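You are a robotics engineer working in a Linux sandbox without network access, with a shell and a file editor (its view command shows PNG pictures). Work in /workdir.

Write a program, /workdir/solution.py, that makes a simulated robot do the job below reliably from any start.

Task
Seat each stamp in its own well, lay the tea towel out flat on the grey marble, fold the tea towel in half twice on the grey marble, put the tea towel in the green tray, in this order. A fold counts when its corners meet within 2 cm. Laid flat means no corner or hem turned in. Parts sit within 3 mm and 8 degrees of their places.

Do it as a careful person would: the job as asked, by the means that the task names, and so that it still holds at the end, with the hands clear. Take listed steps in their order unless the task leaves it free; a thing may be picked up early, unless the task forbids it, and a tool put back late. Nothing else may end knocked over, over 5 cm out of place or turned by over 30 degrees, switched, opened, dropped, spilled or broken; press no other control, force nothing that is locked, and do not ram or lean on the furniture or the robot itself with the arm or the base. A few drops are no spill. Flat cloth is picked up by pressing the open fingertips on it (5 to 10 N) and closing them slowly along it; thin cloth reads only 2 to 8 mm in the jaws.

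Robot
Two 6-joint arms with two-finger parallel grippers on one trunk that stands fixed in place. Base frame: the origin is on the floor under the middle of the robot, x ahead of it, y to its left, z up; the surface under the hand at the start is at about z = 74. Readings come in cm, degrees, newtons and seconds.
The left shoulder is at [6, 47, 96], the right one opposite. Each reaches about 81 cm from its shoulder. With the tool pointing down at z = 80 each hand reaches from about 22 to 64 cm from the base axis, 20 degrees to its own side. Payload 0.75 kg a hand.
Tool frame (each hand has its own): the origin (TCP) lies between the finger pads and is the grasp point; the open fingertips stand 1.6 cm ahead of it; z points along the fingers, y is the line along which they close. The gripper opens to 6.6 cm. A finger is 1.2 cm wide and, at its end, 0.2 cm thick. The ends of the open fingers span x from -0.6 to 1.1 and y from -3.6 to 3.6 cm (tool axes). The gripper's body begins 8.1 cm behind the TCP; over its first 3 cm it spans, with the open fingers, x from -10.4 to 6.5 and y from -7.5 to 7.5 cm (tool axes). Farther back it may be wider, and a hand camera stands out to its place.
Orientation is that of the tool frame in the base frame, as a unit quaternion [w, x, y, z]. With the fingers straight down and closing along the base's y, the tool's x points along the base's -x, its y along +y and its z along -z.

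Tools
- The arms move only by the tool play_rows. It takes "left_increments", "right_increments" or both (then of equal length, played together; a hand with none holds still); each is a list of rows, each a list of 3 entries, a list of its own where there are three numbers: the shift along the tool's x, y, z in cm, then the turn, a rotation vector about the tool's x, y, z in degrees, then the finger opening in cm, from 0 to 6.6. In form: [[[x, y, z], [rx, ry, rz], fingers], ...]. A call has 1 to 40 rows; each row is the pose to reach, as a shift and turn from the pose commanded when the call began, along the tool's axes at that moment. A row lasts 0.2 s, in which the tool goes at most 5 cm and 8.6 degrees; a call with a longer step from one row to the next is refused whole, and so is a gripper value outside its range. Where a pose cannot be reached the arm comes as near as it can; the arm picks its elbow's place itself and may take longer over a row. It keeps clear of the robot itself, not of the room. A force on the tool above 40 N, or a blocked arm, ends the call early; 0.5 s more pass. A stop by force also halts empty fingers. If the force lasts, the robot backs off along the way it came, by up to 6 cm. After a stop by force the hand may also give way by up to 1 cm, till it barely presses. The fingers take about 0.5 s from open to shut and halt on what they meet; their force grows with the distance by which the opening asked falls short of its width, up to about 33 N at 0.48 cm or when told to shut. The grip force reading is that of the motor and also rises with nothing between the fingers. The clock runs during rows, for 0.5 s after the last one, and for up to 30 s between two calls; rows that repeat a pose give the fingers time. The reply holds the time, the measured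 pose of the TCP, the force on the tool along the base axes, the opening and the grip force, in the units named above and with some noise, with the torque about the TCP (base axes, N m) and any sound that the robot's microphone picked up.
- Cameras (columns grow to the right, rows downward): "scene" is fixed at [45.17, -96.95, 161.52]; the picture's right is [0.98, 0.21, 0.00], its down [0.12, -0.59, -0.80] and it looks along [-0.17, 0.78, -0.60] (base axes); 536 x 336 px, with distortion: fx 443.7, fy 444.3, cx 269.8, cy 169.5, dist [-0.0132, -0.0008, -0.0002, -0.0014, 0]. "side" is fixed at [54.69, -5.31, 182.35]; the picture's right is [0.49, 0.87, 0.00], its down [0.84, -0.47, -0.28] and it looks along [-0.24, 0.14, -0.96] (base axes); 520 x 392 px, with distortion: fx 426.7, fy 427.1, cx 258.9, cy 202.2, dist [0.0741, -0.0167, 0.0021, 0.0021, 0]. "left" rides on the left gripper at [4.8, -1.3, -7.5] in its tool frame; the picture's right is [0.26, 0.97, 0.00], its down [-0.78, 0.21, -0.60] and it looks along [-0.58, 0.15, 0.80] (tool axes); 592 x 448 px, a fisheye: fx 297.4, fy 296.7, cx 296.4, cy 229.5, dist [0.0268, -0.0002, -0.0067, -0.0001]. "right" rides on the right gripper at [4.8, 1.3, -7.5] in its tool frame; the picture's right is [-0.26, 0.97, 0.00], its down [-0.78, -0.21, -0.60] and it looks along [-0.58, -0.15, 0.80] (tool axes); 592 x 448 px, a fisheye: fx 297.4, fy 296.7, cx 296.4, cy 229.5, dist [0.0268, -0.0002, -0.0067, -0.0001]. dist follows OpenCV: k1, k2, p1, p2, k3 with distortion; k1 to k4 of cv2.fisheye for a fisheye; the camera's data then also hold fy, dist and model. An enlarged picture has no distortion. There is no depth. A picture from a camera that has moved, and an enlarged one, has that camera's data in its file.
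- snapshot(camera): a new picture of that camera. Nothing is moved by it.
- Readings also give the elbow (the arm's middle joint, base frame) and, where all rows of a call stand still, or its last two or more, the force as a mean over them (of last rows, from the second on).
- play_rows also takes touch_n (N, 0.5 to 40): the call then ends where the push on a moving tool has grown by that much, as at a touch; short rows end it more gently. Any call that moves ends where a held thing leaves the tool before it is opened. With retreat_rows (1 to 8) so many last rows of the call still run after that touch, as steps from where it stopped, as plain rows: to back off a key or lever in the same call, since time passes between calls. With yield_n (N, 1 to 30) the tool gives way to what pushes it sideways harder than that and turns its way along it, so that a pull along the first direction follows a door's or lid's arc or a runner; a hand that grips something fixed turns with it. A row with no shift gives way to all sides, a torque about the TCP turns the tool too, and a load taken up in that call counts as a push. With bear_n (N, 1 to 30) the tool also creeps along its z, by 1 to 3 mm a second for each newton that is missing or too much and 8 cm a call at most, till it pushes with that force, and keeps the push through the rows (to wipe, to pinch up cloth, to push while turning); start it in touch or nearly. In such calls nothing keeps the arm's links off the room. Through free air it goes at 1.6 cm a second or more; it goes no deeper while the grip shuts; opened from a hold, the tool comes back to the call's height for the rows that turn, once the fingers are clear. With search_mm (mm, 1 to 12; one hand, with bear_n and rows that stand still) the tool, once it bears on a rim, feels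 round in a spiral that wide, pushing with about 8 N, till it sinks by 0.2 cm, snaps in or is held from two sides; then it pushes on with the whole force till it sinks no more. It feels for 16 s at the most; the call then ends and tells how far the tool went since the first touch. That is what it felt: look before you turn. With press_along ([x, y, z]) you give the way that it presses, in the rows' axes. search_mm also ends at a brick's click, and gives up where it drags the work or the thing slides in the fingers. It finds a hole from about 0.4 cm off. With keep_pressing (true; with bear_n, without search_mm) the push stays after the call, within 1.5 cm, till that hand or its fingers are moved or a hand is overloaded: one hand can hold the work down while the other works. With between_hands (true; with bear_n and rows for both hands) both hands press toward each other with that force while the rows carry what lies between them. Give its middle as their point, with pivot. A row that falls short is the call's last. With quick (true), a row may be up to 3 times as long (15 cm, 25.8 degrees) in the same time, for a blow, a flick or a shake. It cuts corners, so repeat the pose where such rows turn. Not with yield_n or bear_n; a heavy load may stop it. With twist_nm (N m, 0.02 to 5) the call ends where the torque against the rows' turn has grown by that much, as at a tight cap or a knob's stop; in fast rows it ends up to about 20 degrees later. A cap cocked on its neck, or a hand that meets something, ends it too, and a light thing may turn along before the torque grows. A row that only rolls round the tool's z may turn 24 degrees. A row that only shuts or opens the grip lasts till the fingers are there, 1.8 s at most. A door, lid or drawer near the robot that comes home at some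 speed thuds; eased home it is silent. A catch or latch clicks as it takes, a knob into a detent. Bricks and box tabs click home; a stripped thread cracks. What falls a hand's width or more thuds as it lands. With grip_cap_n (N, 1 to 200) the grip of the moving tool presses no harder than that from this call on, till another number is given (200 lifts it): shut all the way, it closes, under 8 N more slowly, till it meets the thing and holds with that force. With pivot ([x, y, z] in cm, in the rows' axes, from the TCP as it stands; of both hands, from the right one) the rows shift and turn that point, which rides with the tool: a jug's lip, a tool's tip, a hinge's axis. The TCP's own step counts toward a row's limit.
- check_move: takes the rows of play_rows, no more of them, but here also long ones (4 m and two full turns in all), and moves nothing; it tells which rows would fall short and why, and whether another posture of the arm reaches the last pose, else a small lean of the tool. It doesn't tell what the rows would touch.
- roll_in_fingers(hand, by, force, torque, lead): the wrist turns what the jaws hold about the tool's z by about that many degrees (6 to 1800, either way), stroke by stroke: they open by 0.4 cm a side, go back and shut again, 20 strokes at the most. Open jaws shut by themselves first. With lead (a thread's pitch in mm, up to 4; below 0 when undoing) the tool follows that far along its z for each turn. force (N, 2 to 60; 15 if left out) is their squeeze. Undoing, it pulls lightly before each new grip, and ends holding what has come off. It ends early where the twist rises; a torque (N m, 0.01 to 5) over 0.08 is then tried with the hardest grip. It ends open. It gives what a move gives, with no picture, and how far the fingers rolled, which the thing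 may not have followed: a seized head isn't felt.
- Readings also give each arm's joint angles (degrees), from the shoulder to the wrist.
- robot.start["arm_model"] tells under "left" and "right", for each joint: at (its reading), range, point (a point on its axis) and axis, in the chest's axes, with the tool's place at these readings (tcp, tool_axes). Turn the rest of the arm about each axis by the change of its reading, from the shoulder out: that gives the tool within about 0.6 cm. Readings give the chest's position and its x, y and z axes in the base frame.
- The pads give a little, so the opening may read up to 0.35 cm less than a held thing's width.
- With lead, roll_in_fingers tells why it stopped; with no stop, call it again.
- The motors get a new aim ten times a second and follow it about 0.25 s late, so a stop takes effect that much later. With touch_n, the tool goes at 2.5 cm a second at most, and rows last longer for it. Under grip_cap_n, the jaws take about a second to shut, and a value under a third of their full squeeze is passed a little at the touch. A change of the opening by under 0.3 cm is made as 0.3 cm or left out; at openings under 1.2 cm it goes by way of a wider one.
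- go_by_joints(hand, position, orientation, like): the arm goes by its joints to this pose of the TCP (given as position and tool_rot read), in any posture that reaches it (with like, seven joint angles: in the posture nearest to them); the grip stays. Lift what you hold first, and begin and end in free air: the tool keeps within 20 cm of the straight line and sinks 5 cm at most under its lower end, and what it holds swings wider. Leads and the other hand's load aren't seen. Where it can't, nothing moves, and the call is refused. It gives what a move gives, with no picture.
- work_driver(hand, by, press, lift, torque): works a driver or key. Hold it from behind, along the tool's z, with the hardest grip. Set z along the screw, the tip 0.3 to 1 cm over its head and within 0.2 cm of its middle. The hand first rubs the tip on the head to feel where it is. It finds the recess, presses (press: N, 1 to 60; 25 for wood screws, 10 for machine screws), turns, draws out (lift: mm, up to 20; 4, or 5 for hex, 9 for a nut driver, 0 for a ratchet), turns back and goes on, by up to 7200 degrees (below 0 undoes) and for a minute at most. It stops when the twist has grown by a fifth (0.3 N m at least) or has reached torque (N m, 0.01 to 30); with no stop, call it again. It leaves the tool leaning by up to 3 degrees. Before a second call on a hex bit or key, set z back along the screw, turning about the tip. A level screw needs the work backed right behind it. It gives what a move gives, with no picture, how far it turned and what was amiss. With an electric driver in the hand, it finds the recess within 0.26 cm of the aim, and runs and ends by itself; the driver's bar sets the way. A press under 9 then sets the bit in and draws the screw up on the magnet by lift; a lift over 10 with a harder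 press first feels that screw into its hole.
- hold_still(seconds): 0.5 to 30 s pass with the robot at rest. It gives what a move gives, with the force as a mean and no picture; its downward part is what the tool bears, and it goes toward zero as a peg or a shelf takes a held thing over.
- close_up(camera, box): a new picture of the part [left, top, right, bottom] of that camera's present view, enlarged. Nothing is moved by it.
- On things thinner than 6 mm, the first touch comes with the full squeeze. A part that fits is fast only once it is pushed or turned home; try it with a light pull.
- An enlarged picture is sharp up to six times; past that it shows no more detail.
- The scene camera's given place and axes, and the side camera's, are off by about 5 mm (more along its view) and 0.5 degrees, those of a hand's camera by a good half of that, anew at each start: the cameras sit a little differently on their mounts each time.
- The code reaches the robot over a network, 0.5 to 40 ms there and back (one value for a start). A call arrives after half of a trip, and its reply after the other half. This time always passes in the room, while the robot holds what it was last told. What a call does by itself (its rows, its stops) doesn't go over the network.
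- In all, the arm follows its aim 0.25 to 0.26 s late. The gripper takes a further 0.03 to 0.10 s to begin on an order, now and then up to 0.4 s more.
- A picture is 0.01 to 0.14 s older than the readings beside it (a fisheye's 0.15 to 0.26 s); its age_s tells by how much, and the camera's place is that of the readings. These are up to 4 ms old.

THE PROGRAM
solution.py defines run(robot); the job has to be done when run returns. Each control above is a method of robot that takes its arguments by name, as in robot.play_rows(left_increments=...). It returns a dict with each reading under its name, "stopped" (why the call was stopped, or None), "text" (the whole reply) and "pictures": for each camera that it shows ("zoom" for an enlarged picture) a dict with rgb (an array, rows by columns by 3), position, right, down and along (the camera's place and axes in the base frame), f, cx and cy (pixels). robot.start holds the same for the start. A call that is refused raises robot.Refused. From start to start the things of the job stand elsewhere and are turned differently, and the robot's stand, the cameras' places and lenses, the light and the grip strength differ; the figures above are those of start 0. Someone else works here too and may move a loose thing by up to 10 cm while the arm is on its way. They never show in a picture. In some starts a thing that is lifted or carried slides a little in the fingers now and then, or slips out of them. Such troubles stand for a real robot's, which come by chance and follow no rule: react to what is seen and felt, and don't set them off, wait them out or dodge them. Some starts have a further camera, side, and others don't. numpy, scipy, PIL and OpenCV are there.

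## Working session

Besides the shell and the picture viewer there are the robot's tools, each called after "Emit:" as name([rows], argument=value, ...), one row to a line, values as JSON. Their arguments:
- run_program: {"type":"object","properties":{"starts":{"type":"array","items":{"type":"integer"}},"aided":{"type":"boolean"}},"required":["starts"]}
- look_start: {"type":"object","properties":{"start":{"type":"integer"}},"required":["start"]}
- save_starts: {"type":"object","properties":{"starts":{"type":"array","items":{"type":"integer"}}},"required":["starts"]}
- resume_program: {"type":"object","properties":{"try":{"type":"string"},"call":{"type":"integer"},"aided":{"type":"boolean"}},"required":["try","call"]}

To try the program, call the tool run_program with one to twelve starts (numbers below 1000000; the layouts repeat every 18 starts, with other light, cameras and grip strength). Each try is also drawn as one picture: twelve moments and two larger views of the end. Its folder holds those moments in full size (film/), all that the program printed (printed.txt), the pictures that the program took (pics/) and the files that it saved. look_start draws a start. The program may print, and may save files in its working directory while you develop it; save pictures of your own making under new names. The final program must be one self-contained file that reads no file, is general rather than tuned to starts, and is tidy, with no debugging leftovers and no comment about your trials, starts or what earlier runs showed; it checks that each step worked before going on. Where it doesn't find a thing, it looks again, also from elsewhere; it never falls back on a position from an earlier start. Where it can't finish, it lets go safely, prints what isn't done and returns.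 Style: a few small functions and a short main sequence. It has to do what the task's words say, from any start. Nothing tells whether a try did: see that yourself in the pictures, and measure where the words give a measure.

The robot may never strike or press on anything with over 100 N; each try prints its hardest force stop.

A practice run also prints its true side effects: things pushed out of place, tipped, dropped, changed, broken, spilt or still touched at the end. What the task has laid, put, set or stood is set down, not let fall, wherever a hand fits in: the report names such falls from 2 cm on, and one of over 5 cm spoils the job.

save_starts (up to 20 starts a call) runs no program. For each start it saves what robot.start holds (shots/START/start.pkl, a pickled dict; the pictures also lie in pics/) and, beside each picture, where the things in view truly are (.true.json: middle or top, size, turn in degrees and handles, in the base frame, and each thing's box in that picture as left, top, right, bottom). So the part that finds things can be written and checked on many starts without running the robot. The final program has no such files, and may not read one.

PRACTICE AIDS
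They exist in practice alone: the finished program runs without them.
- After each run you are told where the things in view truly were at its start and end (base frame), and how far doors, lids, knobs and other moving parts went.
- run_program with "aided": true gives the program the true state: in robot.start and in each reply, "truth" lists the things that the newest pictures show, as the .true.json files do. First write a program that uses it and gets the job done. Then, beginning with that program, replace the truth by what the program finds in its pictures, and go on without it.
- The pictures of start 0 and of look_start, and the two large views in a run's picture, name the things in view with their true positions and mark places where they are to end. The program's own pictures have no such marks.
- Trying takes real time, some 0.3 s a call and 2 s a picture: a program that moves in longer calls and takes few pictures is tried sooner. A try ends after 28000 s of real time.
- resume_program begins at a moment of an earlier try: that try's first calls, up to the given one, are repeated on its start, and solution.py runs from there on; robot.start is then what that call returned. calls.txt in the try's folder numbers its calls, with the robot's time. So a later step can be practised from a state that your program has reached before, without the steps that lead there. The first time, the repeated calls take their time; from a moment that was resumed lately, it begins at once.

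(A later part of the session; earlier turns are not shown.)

```bash
cd /workdir && wc -l dev/src/*.py && cat dev/src/f_fold.py && cat dev/src/d_clothsee.py
```

```text
  427 dev/src/a_core.py
  154 dev/src/b_stampsee.py
  214 dev/src/c_stamps.py
  147 dev/src/d_clothsee.py
  366 dev/src/e_cloth.py
  168 dev/src/f_fold.py
 1476 total
# ---------------------------------------------------------------- folding the towel

SCOOP_LEAN = 42


def in_reach(site, hand, spot, line):
    return spot[0] > site.edge + 6.5 and pinch_turn(hand, spot, line, [line], most=16) is not None


def take_end(arms, hand, spot, line, width, astride=0):
    """Pinch up a ridge at one end of a fold's line, and ease it off the marble."""
    turn = pinch_turn(hand, spot, line, [line], 8 * (hand == "right"))
    if turn is None:
        raise Trouble("the towel lies out of reach")
    arms.jump(hand, *tips_at(hand, at(spot + 1.5 * way(line) * -SIGN[hand], TABLE + 9), line, 12 * (hand == "right"))[:2])
    pinch(arms, hand, spot, turn, width, 7, astride)
    if not lift(arms, hand, by=1.2):
        raise Trouble("the fingers did not catch the towel")


def on_middle(towel, spot, outward, hem):
    """The place on the towel's middle line, beside the white stripe nearest to a spot, just inside the hem that lies outward."""
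    outward = towel.stripe_way(spot, outward)
    side = way(bearing(outward) + 90)
    beside = side * np.sign(side @ hem) * WHITE_STRIPE / 2
    spot = towel.end_of(spot, outward) - 2.2 * outward
    return towel.white_stripe(spot - beside, side) + beside


def close_view(arms, hand, spot):
    return Towel([view_from_above(arms, hand, spot, 88, 0, box(spot, 8))], spot - 10, spot + 10)


def middle_line(towel, hem):
    """For each hand its end of the line across the towel's middle, as measured from the left edge."""
    middle = towel.places.mean(0)
    across = towel.stripe_way(middle, [1, 0])
    along = way(bearing(across) + 90)
    middle = towel.end_of(middle, along) - BLUE_LENGTH / 2 * along
    return {hand: on_middle(towel, middle - SIGN[hand] * 12 * across, -SIGN[hand] * across, hem * along) for hand in HANDS}


def slide(arms, site, hand, end, pivot):
    """Press beside this hand's end of the line with shut fingers, and draw the towel round until the hand can pinch that end."""
    def line(place):
        return bearing((pivot - place) * SIGN[hand])
    places = [vec(max(end[0], site.edge + 7.5), end[1] - SIGN[hand] * by) for by in np.arange(0, 16, 0.5)]
    target = next((place for place in places if in_reach(site, hand, place + [0, 2 * SIGN[hand]], line(place))), places[-1])
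    start, stop = (at(np.maximum(place - SIGN[hand] * 7 * way(line(place) + 90), [site.edge + 7, site.low + 2]), TABLE - 0.2)
                   for place in (end, target))
    arms.park(OTHER[hand])
    arms.fingers(hand, 0)
    arms.jump(hand, *tips_at(hand, start + [0, 0, 10])[:2])
    arms.follow({hand: [tips_at(hand, point) for point in (start + [0, 0, 2], start, stop, stop + [0, 0, 3])]}, step=1.2)
    arms.follow({hand: [(*tips_at(hand, stop + [0, 0, 12])[:2], OPEN)]})


def bring_into_reach(arms, site, towel, hem):
    """Turn the flat towel as little as will let each hand reach its end of the middle line; gives these ends."""
    for _ in range(5):
        ends = middle_line(towel, hem)
        short = [hand for hand in HANDS if not in_reach(site, hand, ends[hand], bearing(ends["left"] - ends["right"]))]
        if not short:
            return ends
        slide(arms, site, short[-1], ends[short[-1]], ends[OTHER[short[-1]]])
        towel = survey(arms, site)
    raise Trouble("the towel could not be brought into reach")


def carry_line(arms, span, stages, lean=0):
    """Take the line between the hands through stages of its middle, its bearing and its height."""
    carry(arms, {hand: [tips_at(hand, at(middle - SIGN[hand] * span / 2 * way(line), TABLE + z), line, lean) for middle, line, z in stages]
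                 for hand in HANDS}, step=1.8)


def raise_line(arms, near, far, height, place, turned, lean):
    """Lift the towel by a line until it hangs double, and take that line to a place, turned to a bearing."""
    middle, line = (near + far) / 2, bearing(far - near)
    carry_line(arms, norm(far - near), [(middle, line, 6), (middle, line, height)])
    carry_line(arms, norm(far - near), [((middle + place) / 2, (line + turned) / 2, height), (place, turned, height)], lean)


def lay_outward(arms, site, near, far, depth, lane, reach):
    """Hang the doubled towel before the worktop, and draw it up over the edge until its fold is so far from that."""
    raise_line(arms, near, far, depth + 3.5, vec(site.edge + 10, lane), 90, 12)
    carry_line(arms, norm(far - near), [(vec(site.edge + x, lane), 90, z) for x, z in over_edge(depth, reach)], 12)
    let_go(arms, *HANDS, ahead=(2, 0))
    return vec(site.edge + reach - depth / 2 + 1, lane)


def lay_rightward(arms, site, near, far):
    """Lay the doubled towel down from the left, so that its fold faces the right hand."""
    span, end = norm(far - near), max(site.low + 2.5, -3)
    x, start = site.edge + 7 + span / 2, min(end + 27, 26.5)
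    raise_line(arms, near, far, 23, vec(x, start), 0, 0)
    carry_line(arms, span, [(vec(x, y), 0, z) for y, z in ((start - 1, 21.5), (start - 7.5, 18.3), (end + 4, 5), (end, 1.4))])
    let_go(arms, *HANDS, ahead=(0, -1.5))
    return vec(x, end + 10)


def see_folded(arms, site, near, size):
    arms.park("right")
    picture = overlook(arms, "left", box(near, np.divide(size, 2) + 2))
    return Towel([picture], np.maximum(near - 20, [0, site.low - 1]), near + 20, TABLE + 0.3)


def fold_across(arms, site, towel):
    """Bring the short edges of the flat towel together; gives how it then lies, and the way its fold faces."""
    hem = towel.hem_end()
    ends = bring_into_reach(arms, site, towel, hem)
    for hand in HANDS:
        across = ends["left"] - ends["right"]
        ends[hand] = on_middle(close_view(arms, hand, ends[hand]), ends[hand], -SIGN[hand] * across, hem * way(bearing(across) + 90))
        take_end(arms, hand, ends[hand], bearing(ends["left"] - ends["right"]), 3.4, 0.5)
    far, near = ends["left"], ends["right"]
    lane = max(site.low + WIDTH / 2 + 1.2, 3)
    if in_reach(site, "right", vec(site.edge + 7, lane + 1), 0):
        return see_folded(arms, site, lay_outward(arms, site, near, far, LENGTH / 2 - 1.2, lane, 26.5), (LENGTH / 2, WIDTH)), 0
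    return see_folded(arms, site, lay_rightward(arms, site, near, far), (WIDTH, LENGTH / 2)), -90


def fold_along(arms, site, half, facing):
    """Fold the doubled towel once more, square to its first fold, which faces along a bearing."""
    a, b, c, d = half.quadrilateral(facing + 90)
    crest, hems = sorted([(a + b) / 2, (c + d) / 2], key=lambda spot: -spot @ way(facing))
    ends = [crest + 1.6 * unit(hems - crest), hems + 1.4 * unit(crest - hems)]
    hands = HANDS if facing == 0 else HANDS[::-1]
    far, near = (ends[hands.index(hand)] for hand in HANDS)
    for hand, spot, astride in zip(hands, ends, (0.2, 0.5)):
        take_end(arms, hand, spot, bearing(far - near), 6.4, astride)
    lane = min(site.marble[1] - 3, 13)
    return see_folded(arms, site, lay_outward(arms, site, near, far, WIDTH / 2 - 2.5, lane, 17.5), (WIDTH / 2, LENGTH / 2))


def scooping(line, lean=SCOOP_LEAN):
    """The turn of the left hand that slants down toward a fold from along a bearing."""
    return tool(line - 90, lean, line + 180)


def scoop(arms, crest, line, depth, width=3.6):
    """Slide the lower finger of the slanting left hand under a fold, coming from along a bearing, and shut the fingers."""
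    turn = scooping(line)
    lower = turn.apply(TIPS + [0, width / 2, 0])
    path = [(at(crest + out * way(line), TABLE + z) - lower, turn, width) for out, z in ((2, 8), (2, 1.5), (1.2, 0.2), (-depth, 0.2))]
    arms.jump("left", *path[0][:2])
    arms.follow({"left": path[:2]})
    arms.follow({"left": path[2:]}, step=0.5)
    arms.follow({"left": [(arms.goal("left")[0] + share * 0.6 * turn.apply([0, width / 2, 0]), None, width * (1 - share))
                          for share in (0.25, 0.5, 0.75, 1, 1, 1)]})
    HOOK[0]("shut")
    return lift(arms, "left", by=2)


def put_in_tray(arms, site, packet):
    """Draw the folded towel by the middle of its last fold round toward the tray, and over the rim into it."""
    site.tray, site.tray_turn = find_tray(arms, site.tray)
    middle, _, _, across = packet.frame()
    crest, line, ahead = packet.end_of(middle, across), bearing(across), site.tray_turn + 90
    skew = next((skew for skew in range(0, 60, 5) if room(
        "left", at(crest + 2 * way(line + skew), TABLE + 2) - scooping(line + skew).apply(TIPS), scooping(line + skew)) > 8), 60)
    if not any(scoop(arms, crest, line + skew, depth) for depth in (1.0, 1.8, 2.6)):
        raise Trouble("the folded towel was not caught")
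    path = [(crest + [1.5, 2], 3, 12), (crest + [4, 8], 3, 42), (site.tray - 20 * way(ahead) + [2, 0], 4, ahead - 15),
            (site.tray - 10 * way(ahead), 7, ahead), (site.tray, 5, ahead), (site.tray + 6.3 * way(ahead), 2.2, ahead)]
    turns = [scooping(toward + skew, lean) for (_, _, toward), lean in zip(path, [SCOOP_LEAN] * 5 + [25])]
    carry(arms, {"left": [(at(place, TABLE + z) - turn.apply(TIPS), turn, None) for (place, z, _), turn in zip(path, turns)]}, 1.5)
    arms.follow({"left": [(None, None, 1.2)] * 3 + [(arms.goal("left")[0] - turns[-1].apply([0, 0, 6]), None, None)]}, step=1)
    return Towel([overlook(arms, "left", box(site.tray, TRAY / 2 + 1), -90)], site.tray - 18, site.tray + 18, TRAY_FLOOR + 0.3)
# ---------------------------------------------------------------- seeing marble, tray and towel

MARBLE, TRAY, TRAY_RIM, TRAY_FLOOR = vec(38, 50), vec(27, 20.5), TABLE + 2.2, TABLE + 0.4
LENGTH, WIDTH, BLUE_STRIPE, WHITE_STRIPE = 44.0, 30.2, 3.2, 1.2
WORKTOP = vec(12, -40), vec(72, 80)
SCALE = 6

Corner = namedtuple("Corner", "score place along across sense")


def disc(radius):
    return cv2.getStructuringElement(cv2.MORPH_ELLIPSE, (2 * round(radius * SCALE) + 1,) * 2)


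def largest(mask):
    parts, count = ndimage.label(mask)
    return parts == 1 + np.argmax(np.bincount(parts.ravel(), minlength=2)[1:])


def rectangle(places):
    """Middle, size and bearing of the long side of the smallest rectangle round some places."""
    middle, size, angle = cv2.minAreaRect(np.float32(places[:, :2]))
    return vec(*middle), vec(max(size), min(size)), wrap(angle + 90 * (size[1] > size[0]), 180)


def see_marble(picture):
    """Middle of the marble, as the oblong with the best border of grey against wood, and that border's contrast."""
    points = grid(*WORKTOP, TABLE, SCALE)
    rgb = redraw(picture, points)
    warmth = np.where(rgb.max(2) > 40, np.clip(-blueness(rgb), -0.05, 0.45), 0.15)
    rows, columns = np.int32(MARBLE * SCALE)
    border = np.pad(np.pad(np.zeros((rows - 2 * SCALE, columns - 2 * SCALE)), SCALE, constant_values=-1), SCALE, constant_values=1)
    contrast = cv2.filter2D(warmth, -1, border - border.mean() * np.abs(border) / np.abs(border).mean()) / (border > 0).sum()
    return points[np.unravel_index(contrast.argmax(), contrast.shape)][:2], contrast.max()


def see_tray(picture):
    """Middle, size and bearing of the largest green thing; None if there is none."""
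    points = grid(*WORKTOP, TRAY_RIM, SCALE)
    red, green, blue = np.moveaxis(np.log(cv2.GaussianBlur(redraw(picture, points), (0, 0), 1) + np.float32(8)), 2, 0)
    mask = ndimage.binary_opening((green - red > 0.17) & (blue - green < 0.3 * (green - red)), disc(0.2))
    mask &= largest(cv2.dilate(np.uint8(mask), disc(1.5)))
    return rectangle(points[mask]) if mask.sum() > 60 * SCALE ** 2 else None


class Towel:
    """The towel on the worktop, between two corners of a box, as pictures of equal bands of that box show it."""

    def __init__(self, pictures, low, high, height=TABLE):
        self.points = grid(low, high, height + 0.1, SCALE)
        bands = map(redraw, pictures, np.array_split(self.points, len(pictures)))
        self.rgb = cv2.GaussianBlur(np.vstack(list(bands)), (0, 0), 0.7)
        level = np.log(self.rgb + np.float32(8))
        tint = np.minimum(level[..., 2] - level[..., 0], 3 * (level[..., 2] - level[..., 1]))
        grey = (np.abs(tint) < 0.25) & (self.rgb.min(2) > 40)
        cast, light = (np.median(values[grey]) if grey.any() else 0 for values in (tint, self.rgb.max(2)))
        self.hidden = ndimage.binary_opening((self.rgb.max(2) <= 0.45 * light) & (tint < cast + 0.4), disc(0.4))
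        blue = ndimage.binary_opening((tint > cast + 0.25) & (level[..., 1] > level[..., 0]) & ~self.hidden, disc(0.3))
        self.shape = ndimage.binary_fill_holes(largest(cv2.morphologyEx(np.uint8(blue), cv2.MORPH_CLOSE, disc(1.2))))
        self.blue = blue & self.shape
        self.places = self.points[self.shape][:, :2]
        if len(self.places) < 5 * SCALE ** 2:
            raise Trouble("the towel is not where it was expected")
        self.edge = max(cv2.findContours(np.uint8(self.shape), cv2.RETR_EXTERNAL, cv2.CHAIN_APPROX_NONE)[0], key=len)[:, 0, ::-1]
        self.outline = self.points[tuple(self.edge.T)][:, :2]

    def corners(self):
        """What looks most like corners of its blue part, best first, with the ways along the long and the short side."""
        u, v = np.meshgrid(np.arange(-2.9, 7, 0.4), np.arange(-1.9, 4, 0.4), indexing="ij")
        inside = (u > 0) & (v > 0)
        stripe = inside & (u % (BLUE_STRIPE + WHITE_STRIPE) < BLUE_STRIPE)
        near = np.exp(-np.hypot(u, v) / 4)
        weights = sum(share * part * near / near[part].sum() for share, part in ((1, stripe), (-0.3, inside & ~stripe), (-1.5, ~inside)))
        blue = np.pad(np.float32(self.blue), 9 * SCALE)
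        covered = np.pad(np.float32(self.shape | self.hidden), 9 * SCALE, constant_values=1)
        turns, scores = list(itertools.product(range(0, 360, 6), (90, -90))), []
        for angle, side in turns:
            offsets = np.int32(np.round(SCALE * (u[..., None] * way(angle) + v[..., None] * way(angle + side) + 9)))
            scores.append(sum(image[tuple(np.moveaxis(self.edge[:, None] + offsets[part], 2, 0))] @ weights[part]
                              for image, part in ((blue, inside), (covered, ~inside))))
        scores, places, found = np.array(scores), self.outline, []
        while scores.max() > 0.3:
            turn, spot = np.unravel_index(scores.argmax(), scores.shape)
            found.append(Corner(scores.max(), places[spot], way(turns[turn][0]), way(sum(turns[turn])), turns[turn][1] // 90))
            scores[:, norm(places - places[spot]) < 4] = 0
        return found

    def frame(self, facing=90):
        """Middle and size of the rectangle round its blue part, and the ways along the long and the short side."""
        middle, size, angle = rectangle(self.places)
        angle = wrap(angle - facing, 180) + facing
        return middle, size, way(angle), way(angle - 90)

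    def quadrilateral(self, facing=90):
        """Where straight lines along its four sides meet, in order round it, a long side first."""
        middle, size, along, across = self.frame(facing)
        lines = []
        for out, (reach, half) in zip((along, across, -along, -across), itertools.cycle((size / 2, size[::-1] / 2))):
            side = way(bearing(out) + 90)
            depth, place = (self.outline - middle) @ out, (self.outline - middle) @ side
            near = (depth > max(reach - 4, 0)) & (np.abs(place) < half - 2)
            slope, offset = np.polyfit(place[near], depth[near], 1) if near.sum() > 10 else (0, reach)
            lines.append(np.r_[out - slope * side, offset])
        return np.array([middle + np.linalg.solve([a[:2], b[:2]], [a[2], b[2]]) for a, b in zip(lines, np.roll(lines, -1, 0))])

    def misfit(self, length, width):
        """By how many cm, at worst, it differs from a whole rectangle of this size."""
        tips = self.quadrilateral()
        sides = norm(np.roll(tips, -1, 0) - tips) - [length, width, length, width]
        bulges = [cv2.pointPolygonTest(np.float32(tips), place.tolist(), True) for place in self.outline[::3]]
        return max(np.abs(sides).max() / 1.3, np.abs(bulges).max(), max(norm(self.outline - tip).min() for tip in tips))

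    def colours(self, places):
        rows, columns = np.moveaxis((places - self.points[0, 0, :2]) * SCALE, -1, 0).astype(np.float32)
        return np.log(cv2.remap(self.rgb, columns, rows, cv2.INTER_LINEAR) + np.float32(8))

    def hem_end(self):
        """1 if, lying flat, it has its white hem at the left end, else -1."""
        a, b, c, d = self.quadrilateral()
        unlike = []
        for ends, out in (((a, d), unit(a - b)), ((b, c), unit(b - a))):
            line = np.linspace(*ends, 60)[3:-3, None]
            beyond, stripe = (self.colours(line + np.outer(start + vec(0.4, 0.6, 0.8), out)) for start in (0, -BLUE_STRIPE - WHITE_STRIPE))
            unlike.append(np.abs(beyond - stripe).mean())
        return 1 if unlike[0] < unlike[1] else -1

    def stripe_way(self, point, roughly, within=12):
        """The way in which the stripes run near a point."""
        smooth = cv2.GaussianBlur(np.float32(self.blue), (0, 0), 2)
        slopes = np.gradient(smooth, axis=0) + 1j * np.gradient(smooth, axis=1)
        near = (norm(self.points[..., :2] - point) < within) & (cv2.erode(np.uint8(self.shape), disc(1)) > 0)
        angle = np.degrees(np.angle(-(slopes[near] ** 2).sum())) / 2
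        return way(bearing(roughly) + wrap(angle - bearing(roughly), 180))

    def white_stripe(self, point, along):
        """The place on the middle line of the white stripe that is nearest to a point."""
        offsets = self.points[self.blue][:, :2] - point
        phases = offsets[norm(offsets) < 6.6] @ along * 2 * np.pi / (BLUE_STRIPE + WHITE_STRIPE)
        taper = np.cos(norm(offsets[norm(offsets) < 6.6]) / 6.6 * np.pi / 2)
        return point + along * np.angle(-taper @ np.exp(1j * phases)) * (BLUE_STRIPE + WHITE_STRIPE) / (2 * np.pi)

    def end_of(self, point, out):
        """Where a line from a point leaves it."""
        band = self.places[np.abs((self.places - point) @ way(bearing(out) + 90)) < 2.2]
        if len(band) < 5 * SCALE ** 2:
            raise Trouble("the towel is no longer where it was")
        return point + out * np.percentile((band - point) @ out, 99)
```

```bash
cd /workdir && cat solution.py | head -80; ls runs/073_start0 runs/073_start0/dbg; cat runs/073_start0/log.txt | cut -c1-260 | head -60
```

```text
import sys; sys.path.insert(0,'/workdir/dev')
from dbg import *
def run(robot):
    a,cp=begin(robot); watch_cloth(); v=variant('r073')
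    main.HOOK[0]=lambda tag:(show(a,tag,'left'),st(a,tag))
    main.ROUNDS[0]=2
    g=main.middle_line
    main.middle_line=lambda *k:(lambda r:(print('     middle line',r),r)[1])(g(*k))
    try:
        main.calibrate(a); site=main.Site(a); print('site',site.marble,site.tray,site.middle)
        towel=main.spread(a,site); checkpoint(a,'flat',site=site,seen=towel)
        if a.read['time']>290: return
        half,facing=main.fold_across(a,site,towel); checkpoint(a,'half',site=site,seen=half,facing=facing)
        packet=main.fold_along(a,site,half,facing); checkpoint(a,'packet',site=site,seen=packet)
        main.put_in_tray(a,site,packet); st(a,'end'); tray(a)
    except (Trouble,robot.Refused) as e:
        print('FAILED',repr(e))
    except Exception:
        import traceback; print(traceback.format_exc())
runs/073_start0:
calls.txt
dbg
film
film.png
log.txt
pics
printed.txt
solution.py

runs/073_start0/dbg:
001.pkl
001_survey.jpg
002.pkl
002_survey.jpg
003.pkl
003_take_corner.jpg
004.pkl
004_take_corner.jpg
005.pkl
005_take_corner.jpg
006.pkl
006_take_corner.jpg
007.pkl
007_take_corner.jpg
008.pkl
008_take_corner.jpg
009.pkl
009_take_long_edge.jpg
010.pkl
010_survey.jpg
VARIANT 8 11:19:02
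[56s/105] find_tray (array([39.41, 46.57]), -6.340187072753906) None None
site [40.83 15.67] [39.41 46.57] 12.832512171920747
[65s/121] survey sides [18.65 20.97 20.53 16.37] misfit 18.58 18.58 hem -1 [[40.7,9.8,74.1],[46.1,22.7,74.1],[33.3,34.6,74.1],[37.0,27.4,76.8]] 0.24 top 79.0
[78s/165] pinch left spot [36.8 33.5] miss [-0.   0.3  1.4] lean 0 w 5.5 gap 0.17 nearest c2 4.7
[80s/172] lift left True [0.17] [[40.7,9.8,74.1],[46.1,22.7,74.1],[32.3,34.0,74.1],[37.0,27.4,76.6]] 0.23 top 78.9
[95s/288] trail 0 [[31.4,11.3,74.1],[60.3,19.6,81.3],[51.8,22.7,97.7],[42.1,15.2,74.1]] 0.2 top 105.4
[106s/358] let_go left [[31.5,11.5,74.1],[51.7,9.2,75.7],[49.8,18.9,76.2],[42.1,15.7,74.1]] 0.24 top 80.0
[114s/381] survey sides [20.09 14.31 25.38 14.47] misfit 17.47 17.47 hem -1 [[31.5,11.5,74.1],[51.7,9.2,75.7],[49.8,18.9,76.2],[42.1,15.7,74.1]] 0.24 top 80.0
[136s/475] pinch left spot [32.5  9.4] miss [ 0.1 -0.   0.1] lean 1 w 3.4 gap 0.32 nearest c0 1.4
[137s/481] lift left True [0.26] [[31.9,9.4,77.8],[51.7,9.2,75.7],[49.7,18.9,76.2],[42.1,15.7,74.1]] 0.23 top 80.0
[137s/481] take_corner left (np.float64(0.58), 1, -84)
[154s/582] trail -42 [[51.5,22.3,106.1],[32.1,11.0,74.2],[29.6,0.0,75.7],[59.5,19.2,78.3]] 0.25 top 106.1
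[158s/608] take_corner right None
[175s/707] trail 5 [[51.2,21.7,106.2],[38.3,3.8,74.2],[29.7,1.3,75.8],[60.2,20.3,78.2]] 0.25 top 106.2
[178s/730] take_corner right None
[197s/837] trail -90 [[52.3,22.0,106.1],[29.6,12.6,74.1],[27.9,2.6,75.1],[57.8,13.9,78.0]] 0.2 top 106.1
[200s/861] take_corner right None
[220s/940] trail 50 [[51.5,21.3,106.2],[35.6,5.4,76.0],[28.7,3.0,74.1],[58.4,24.8,77.5]] 0.22 top 106.2
[245s/1107] pinch right spot [31.2  7.2] miss [-0.   0.1  0.2] lean 9 w 3.4 gap 0.32 nearest c2 3.6
[246s/1116] lift right True [0.26] [[51.7,21.4,106.1],[36.0,5.7,74.3],[28.6,6.0,74.4],[58.9,24.2,77.4]] 0.21 top 106.1
[246s/1116] take_corner right (np.float64(0.77), 1, 6)
[255s/1240] stretch 45.5 [0.26, 0.26] [[27.6,39.8,108.0],[30.9,5.1,82.6],[29.1,-8.7,104.4],[26.5,21.7,83.6]] 0.2 top 108.0
[262s/1333] lay [[53.1,38.9,79.4],[30.4,6.3,74.1],[51.8,-9.2,74.5],[31.3,22.9,74.8]] 0.5 top 79.4
[266s/1355] let_go right [[53.2,38.9,79.4],[30.5,6.2,74.1],[53.9,-10.2,74.1],[31.3,22.9,74.8]] 0.5 top 79.4
the wrong flap of the towel lies on top; starting anew
[282s/1471] let_go left [[40.5,14.5,78.0],[30.5,6.3,74.1],[53.9,-10.2,74.1],[31.1,22.7,74.7]] 0.37 top 78.0
[290s/1491] survey sides [39.06 12.82 35.15 20.91] misfit 13.37 9.03 hem 1 [[40.5,14.5,78.0],[30.5,6.3,74.1],[53.9,-10.2,74.1],[31.1,22.7,74.7]] 0.37 top 78.0
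FAILED Trouble('the towel could not be laid flat')
```

View /workdir/runs/073_start0/film.png

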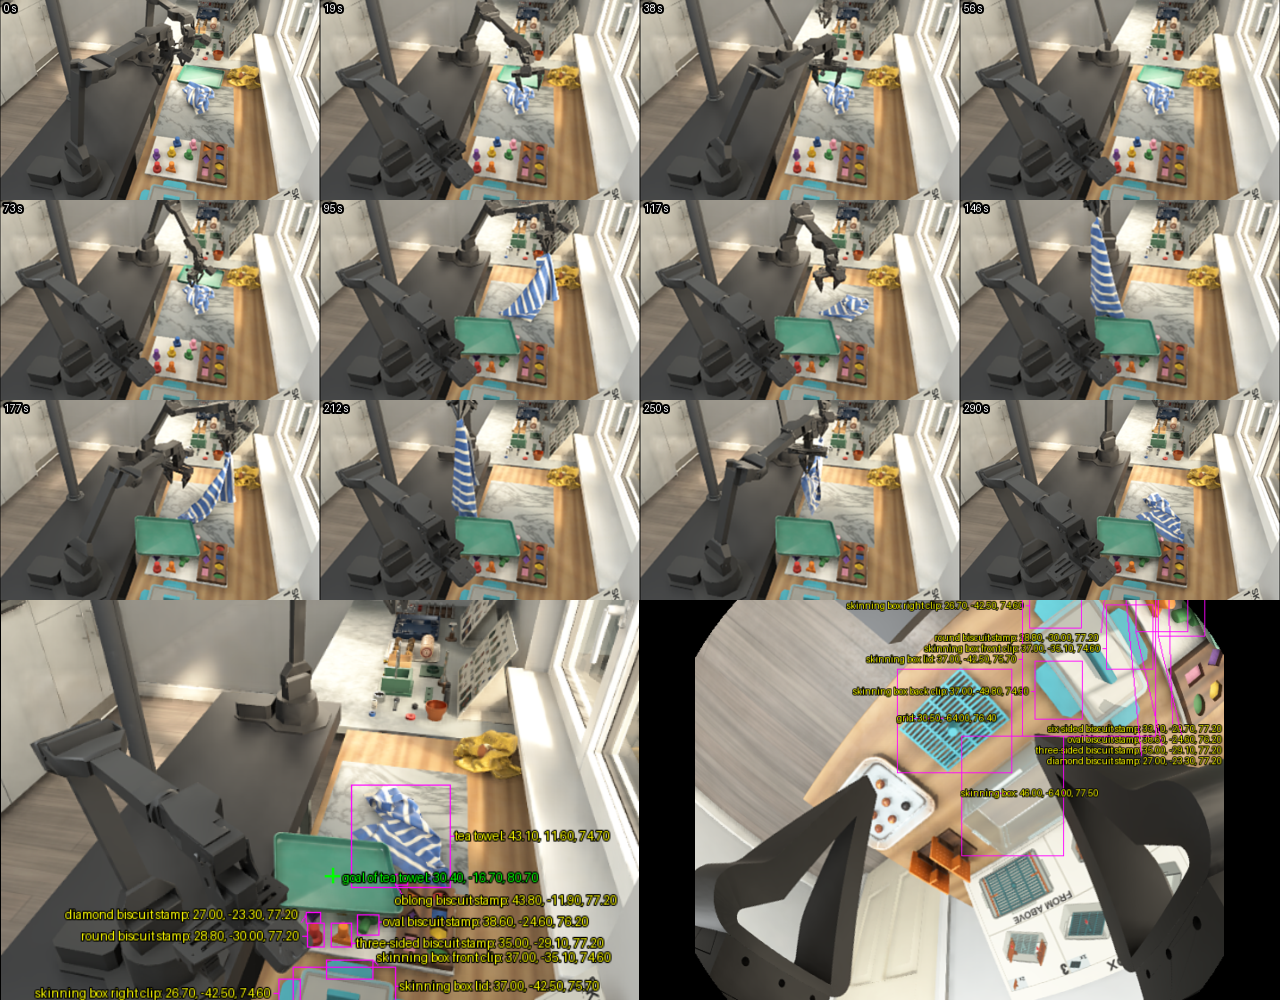

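```bash
cd /workdir && cat dev/dbg.py
```

```text
"""dev helpers: logging arms, state save/restore for resume"""
import sys,time,pickle,os,glob
sys.path.insert(0,'/workdir/dev')
import main
from main import *
np.set_printoptions(precision=2,suppress=True,linewidth=200)
T0=time.time()
_call=Arms.call
def call(self,control,**k):
    r=_call(self,control,**k)
    extra=[l for l in r['text'].split('\n') if l and not l.startswith(('time','left_','right_','chest','left joints','right joints','stops so'))]
    if extra: print('   note:',r['time'],control,extra)
    return r
Arms.call=call
def show(a,tag,*hs):
    print(f"[{a.read['time']:.1f}s/{time.time()-T0:.0f}s] {tag}",*[f"{h} at {a.pose(h)[0]} off {a.pose(h)[0]-a.goal(h)[0]} F{a.read[h+'_force']} gap {a.gap(h)} q{a.joints(h).round().astype(int)}" for h in hs])
def thing(src,name):
    for t in (src.read if isinstance(src,Arms) else src).get('truth') or []:
        if t['name']==name: return t
def keep(name,obj): pickle.dump(obj,open(name+'.pkl','wb'))
def load(run,name): return pickle.load(open(glob.glob(f'/workdir/runs/{run}*/{name}.pkl')[0],'rb'))
def quiet():
    sys.stdout=open('log.txt','w',buffering=1)
def draw(pic,solids,pose,spots=None):
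    im=np.array(pic['rgb']).copy()
    if spots is not None:
        for u,v in spots.astype(int): im[v,u]=(0,255,255)
    for s in solids:
        c=project(pic,placed(s,pose)); cv2.polylines(im,[np.int32(cv2.convexHull(np.float32(c))*16)],True,(0,0,0),1,cv2.LINE_AA,4)
    return im
NPIC=[0]
def save(tag,im):
    os.makedirs('dbg',exist_ok=True); NPIC[0]+=1; cv2.imwrite(f'dbg/{NPIC[0]:03d}_{tag}.jpg',np.ascontiguousarray(im[...,::-1])); return NPIC[0]
def short(v):
    if isinstance(v,np.ndarray): return str(v) if v.size<25 else f'array{v.shape}'
    if isinstance(v,(tuple,list)): return '('+', '.join(short(x) for x in v[:8])+')'
    if isinstance(v,Rot): return 'R'
    if isinstance(v,dict): return 'pic' if 'rgb' in v else '{'+', '.join(f'{k}:{short(x)}' for k,x in v.items())+'}'
    if isinstance(v,Arms): return ''
    if isinstance(v,float): return f'{v:.2f}'
    return str(v)
ARMS=[None]
def trace(*names):
    for n in names:
        def wrapf(f,n):
            def g(*a,**k):
                if a and isinstance(a[0],Arms): ARMS[0]=a[0]
                try: r=f(*a,**k)
                except Trouble as e:
                    print(f'[{ARMS[0].read["time"]:.0f}s] {n} raised',e); raise
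                A=ARMS[0]
                print(f'[{A.read["time"] if A else 0:.0f}s/{time.time()-T0:.0f}] {n}{short([x for x in a if isinstance(x,str)])} ->',short(r)); return r
            return g
        setattr(main,n,wrapf(getattr(main,n),n))
def watch_fits():
    _fo=main.fit_outline
    def fo(picture,solids,spots,g,f):
        r=_fo(picture,solids,spots,g,f); n=save('fit',draw(picture,solids,r[0],spots)); keep(f'dbg/{n:03d}',(picture,g,f)); print('     fit',n,r[0],round(r[1],2),'moved',r[0]-g[0]); return r
    main.fit_outline=fo

def watch_moves():
    _lo=Arms.lower_onto
    def lo(s,h,p,R,**k):
        r=_lo(s,h,p,R,**k); print('     lower_onto miss',s.pose(h)[0]-p,s.gap(h)); return r
    Arms.lower_onto=lo
    _ph=main.press_home
    def ph(a,seat,turn):
        r=_ph(a,seat,turn); print('     press_home',r,a.pose('right')[0]-seat,a.read['right_force']); return r
    main.press_home=ph

# ---- checkpoints for resume_program
def ncalls():
    return NC[0]
NC=[0]
class Counting:
    def __init__(s,robot): s._r=robot; s.start=robot.start; s.Refused=robot.Refused
    def __getattr__(s,n):
        f=getattr(s._r,n)
        def g(**k):
            NC[0]+=1; r=f(**k); LAST[0]=r; return r
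        return g
LAST=[None]
def checkpoint(a,tag,**extra):
    a.wait(); st={k:v for k,v in a.__dict__.items() if k!='robot'}
    keep('cp_'+tag,dict(state=st,start=a.robot.start,n=NC[0],extra=extra)); print('CHECKPOINT',tag,'call',NC[0],'time',a.read['time'])
def begin(robot):
    """Arms, and the extras of the checkpoint if this is a resumed run"""
    quiet(); r=Counting(robot)
    if robot.start['time']<0.01: a=Arms(r); ARMS[0]=a; return a,None
    for f in sorted(glob.glob('/workdir/runs/*/cp_*.pkl')):
        c=pickle.load(open(f,'rb')); rd=c['state']['read']
        if abs(rd['time']-robot.start['time'])<0.3 and norm(vec(*rd['left_position'])-robot.start['left_position'])<0.3 and norm(vec(*rd['right_position'])-robot.start['right_position'])<0.3:
            r.start=c['start']; a=Arms(r); a.__dict__.update(c['state']); a.read.update(robot.start); NC[0]=c['n']; ARMS[0]=a; print('resumed',f); return a,dict(c['extra'],tag=f.split('cp_')[1][:-4])
    raise SystemExit('no checkpoint')
def corners(a):
    t=thing(a,'tea towel'); return None if t is None else np.array(t['own_corners'])
def towel(a,tag=''):
    t=thing(a,'tea towel'); print('   towel',tag,*((t['own_corners'],t['lies_open'],'top',t['top_z']) if t else ['unseen']))
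def shot(a,tag,pic):
    n=save(tag,pic['rgb']); keep(f'dbg/{n:03d}_{tag}',dict(pic=pic,towel=thing(a,'tea towel'),truth=a.read.get('truth')))
_look=Arms.look
def look(s,*x,**k):
    p=_look(s,*x,**k)
    if LAST[0] and LAST[0].get('truth'): s.read['truth']=LAST[0]['truth']
    return p
Arms.look=look
def draw_towel(T,C=None,true=None):
    im=T.rgb.copy(); px=lambda p:tuple(np.int32((np.asarray(p)[:2]-T.points[0,0,:2])[::-1]*SCALE).tolist())
    cv2.drawContours(im,cv2.findContours(np.uint8(T.shape),cv2.RETR_EXTERNAL,cv2.CHAIN_APPROX_NONE)[0],-1,(255,255,0),1)
    for s,c,l,w,_ in C or []:
        if s<0.45: continue
        cv2.line(im,px(c),px(c+5*l),(255,0,0),2); cv2.line(im,px(c),px(c+2.5*w),(0,255,0),2); cv2.putText(im,'%d'%(100*s),px(c-2*l-2*w),0,0.45,(0,0,0),1,cv2.LINE_AA)
    for i,c in enumerate([] if true is None else true): cv2.circle(im,px(c),3,(255,0,255),-1)
    return im
def tray(a,tag=''):
    t=thing(a,'green tray'); print('   tray',tag,t and {k:v for k,v in t.items() if k not in('name','box','size')})
def variant(name):
    os.makedirs('/workdir/locks',exist_ok=True)
    for i in range(99):
        try: os.mkdir(f'/workdir/locks/{name}_{i}'); print('VARIANT',i,time.strftime('%H:%M:%S')); return i
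        except FileExistsError: pass
def survey_dbg(a,yc,tag):
    a.follow({h:[(None,None,OPEN)] for h in HANDS}); a.park('right')
    area=np.array([[x,yc+y,74] for x in (21,61) for y in (-26,0,26)],float)
    pic=overlook(a,area); shot(a,tag,pic); towel(a); return pic
def P(h,p,yaw=None,g=None): return (p,upright(h,p,yaw),g)
def meet(a):
    c=corners(a); print('   meet 03/12',norm(c[0]-c[3]).round(1),norm(c[1]-c[2]).round(1),'01/23',norm(c[0]-c[1]).round(1),norm(c[2]-c[3]).round(1),'02/13',norm(c[0]-c[2]).round(1),norm(c[1]-c[3]).round(1))
def pinch2(a,h,spot,turn,width,force=6):
    point = at(spot, TABLE + 0.8) - turn.apply(TIPS)
    a.follow({h: [(point + [0, 0, 4], turn, width), (point, None, None)]}, step=1.5)
    down = turn.inv().apply([0, 0, -1]).tolist()
    a.fingers(h, *[width] * 5, bear_n=force, press_along=down)
    for _ in range(3):
        g=a.gap(h); ok=a.fingers(h, g/2, 0, 0, bear_n=force, press_along=down)
        if ok: break
def TP(h,p,yaw=None,g=None):
    """pose that puts the fingertips at p"""
    R=upright(h,p+[0,0,1.65],yaw); return (p-R.apply(TIPS),R,g)

def watch_cloth():
    """log the towel steps with the truth"""
    def after(name,f):
        g0=getattr(main,name)
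        def g(*a,**k):
            A=a[0]
            try: r=g0(*a,**k)
            except Trouble as e: print(f'[{A.read["time"]:.0f}s] {name} raised',e); raise
            print(f'[{A.read["time"]:.0f}s/{time.time()-T0:.0f}] {name}',*[x for x in a if isinstance(x,str)],end=' '); f(A,a,r); return r
        setattr(main,name,g)
    def tw(A):
        t=thing(A,'tea towel'); return 'unseen' if t is None else f"{t['own_corners']} {t['lies_open']} top {t['top_z']}".replace(', ',',')
    def pin(A,a,r):
        h=a[1]; p,R=A.pose(h); tip=p+R.apply(TIPS); c=corners(A)
        print('spot',a[2].round(1),'miss',(tip-at(a[2],74)).round(1),'lean',round(np.degrees(np.arccos(-R.apply([0,0,1])[2]))),'w',a[4],'gap',A.gap(h),'' if c is None else f'nearest c{norm(c-tip).argmin()} {norm(c-tip).min():.1f}')
    after('pinch',pin)
    after('lift',lambda A,a,r:print(r,[A.gap(h) for h in a[1:]],tw(A)))
    after('stretch',lambda A,a,r:print(round(r,1),[A.gap(h) for h in HANDS],tw(A)))
    after('trail',lambda A,a,r:print(a[2],tw(A)))
    after('lay',lambda A,a,r:print(tw(A)))
    after('let_go',lambda A,a,r:print(tw(A)))
    after('take_corner',lambda A,a,r:print(r and (round(r.score,2),r.sense,round(bearing(r.along)))))
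    after('find_tray',lambda A,a,r:print(r,(thing(A,'green tray') or {}).get('centre'),(thing(A,'green tray') or {}).get('yaw')))
    def sv(A,a,r):
        print('sides',norm(np.roll(r.quadrilateral(),-1,0)-r.quadrilateral()),'misfit',round(r.misfit(42.8,30.2),2),round(r.misfit(42.8,15.1),2),'hem',r.hem_end(),tw(A))
    after('survey',sv)
    after('see_folded',lambda A,a,r:print('sides',norm(np.roll(r.quadrilateral(),-1,0)-r.quadrilateral()),'misfit',round(r.misfit(max(a[3]),min(a[3])),2),tw(A),corner_gap(A)))
    after('slide',lambda A,a,r:print(a[3],tw(A)))
    _i=Towel.__init__
    def init(s,pic,low,high,height=TABLE):
        A=ARMS[0]; n=NPIC[0]+1; os.makedirs('dbg',exist_ok=True); keep(f'dbg/{n:03d}',dict(pic=pic,low=low,high=high,height=height,towel=thing(A,'tea towel')))
        try: _i(s,pic,low,high,height)
        except Trouble: save('none',pic[0]['rgb']); raise
        caller=sys._getframe(1).f_code.co_name
        save(caller,draw_towel(s,s.corners() if caller in('survey','take_corner','take_long_edge') else None,corners(A)))
    Towel.__init__=init
def corner_gap(a):
    c=corners(a); return None if c is None else f'MAX {norm(c[:,None]-c).max():.1f} 01/23 {norm(c[0]-c[1]):.1f} {norm(c[2]-c[3]):.1f} 03/12 {norm(c[0]-c[3]):.1f} {norm(c[1]-c[2]):.1f}'

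def watch_carry():
    g0=main.carry
    def g(a,paths,*x,**k):
        g0(a,paths,*x,**k); t=thing(a,'tea towel'); print('     carried',[(a.pose(h)[0].round(1).tolist(),a.gap(h)) for h in paths],t and str(t['own_corners']).replace(', ',','))
    main.carry=g
def flat_state(a,site,run,n):
    d=pickle.load(open(f'/workdir/runs/{run}/dbg/{n:03d}.pkl','rb')); return Towel(d['pic'],d['low'],d['high'],d['height'])

def st(a,tag): t=thing(a,'tea towel'); print('   ',tag,t and str(t['own_corners']).replace(', ',','),t and t['top_z'],corner_gap(a))
def leaned(p,yaw,lean,toward): R=tool(yaw,lean,toward); return (p-R.apply(TIPS),R,None)
def tips(a,h): p,R=a.goal(h); return p+R.apply(TIPS)
def watch_sink():
    _s=Arms.sink
    def s(a,h,*x,**k):
        r=_s(a,h,*x,**k); print('     sink miss',(a.pose(h)[0]-a.goal(h)[0]).round(2)); return r
    Arms.sink=s
```

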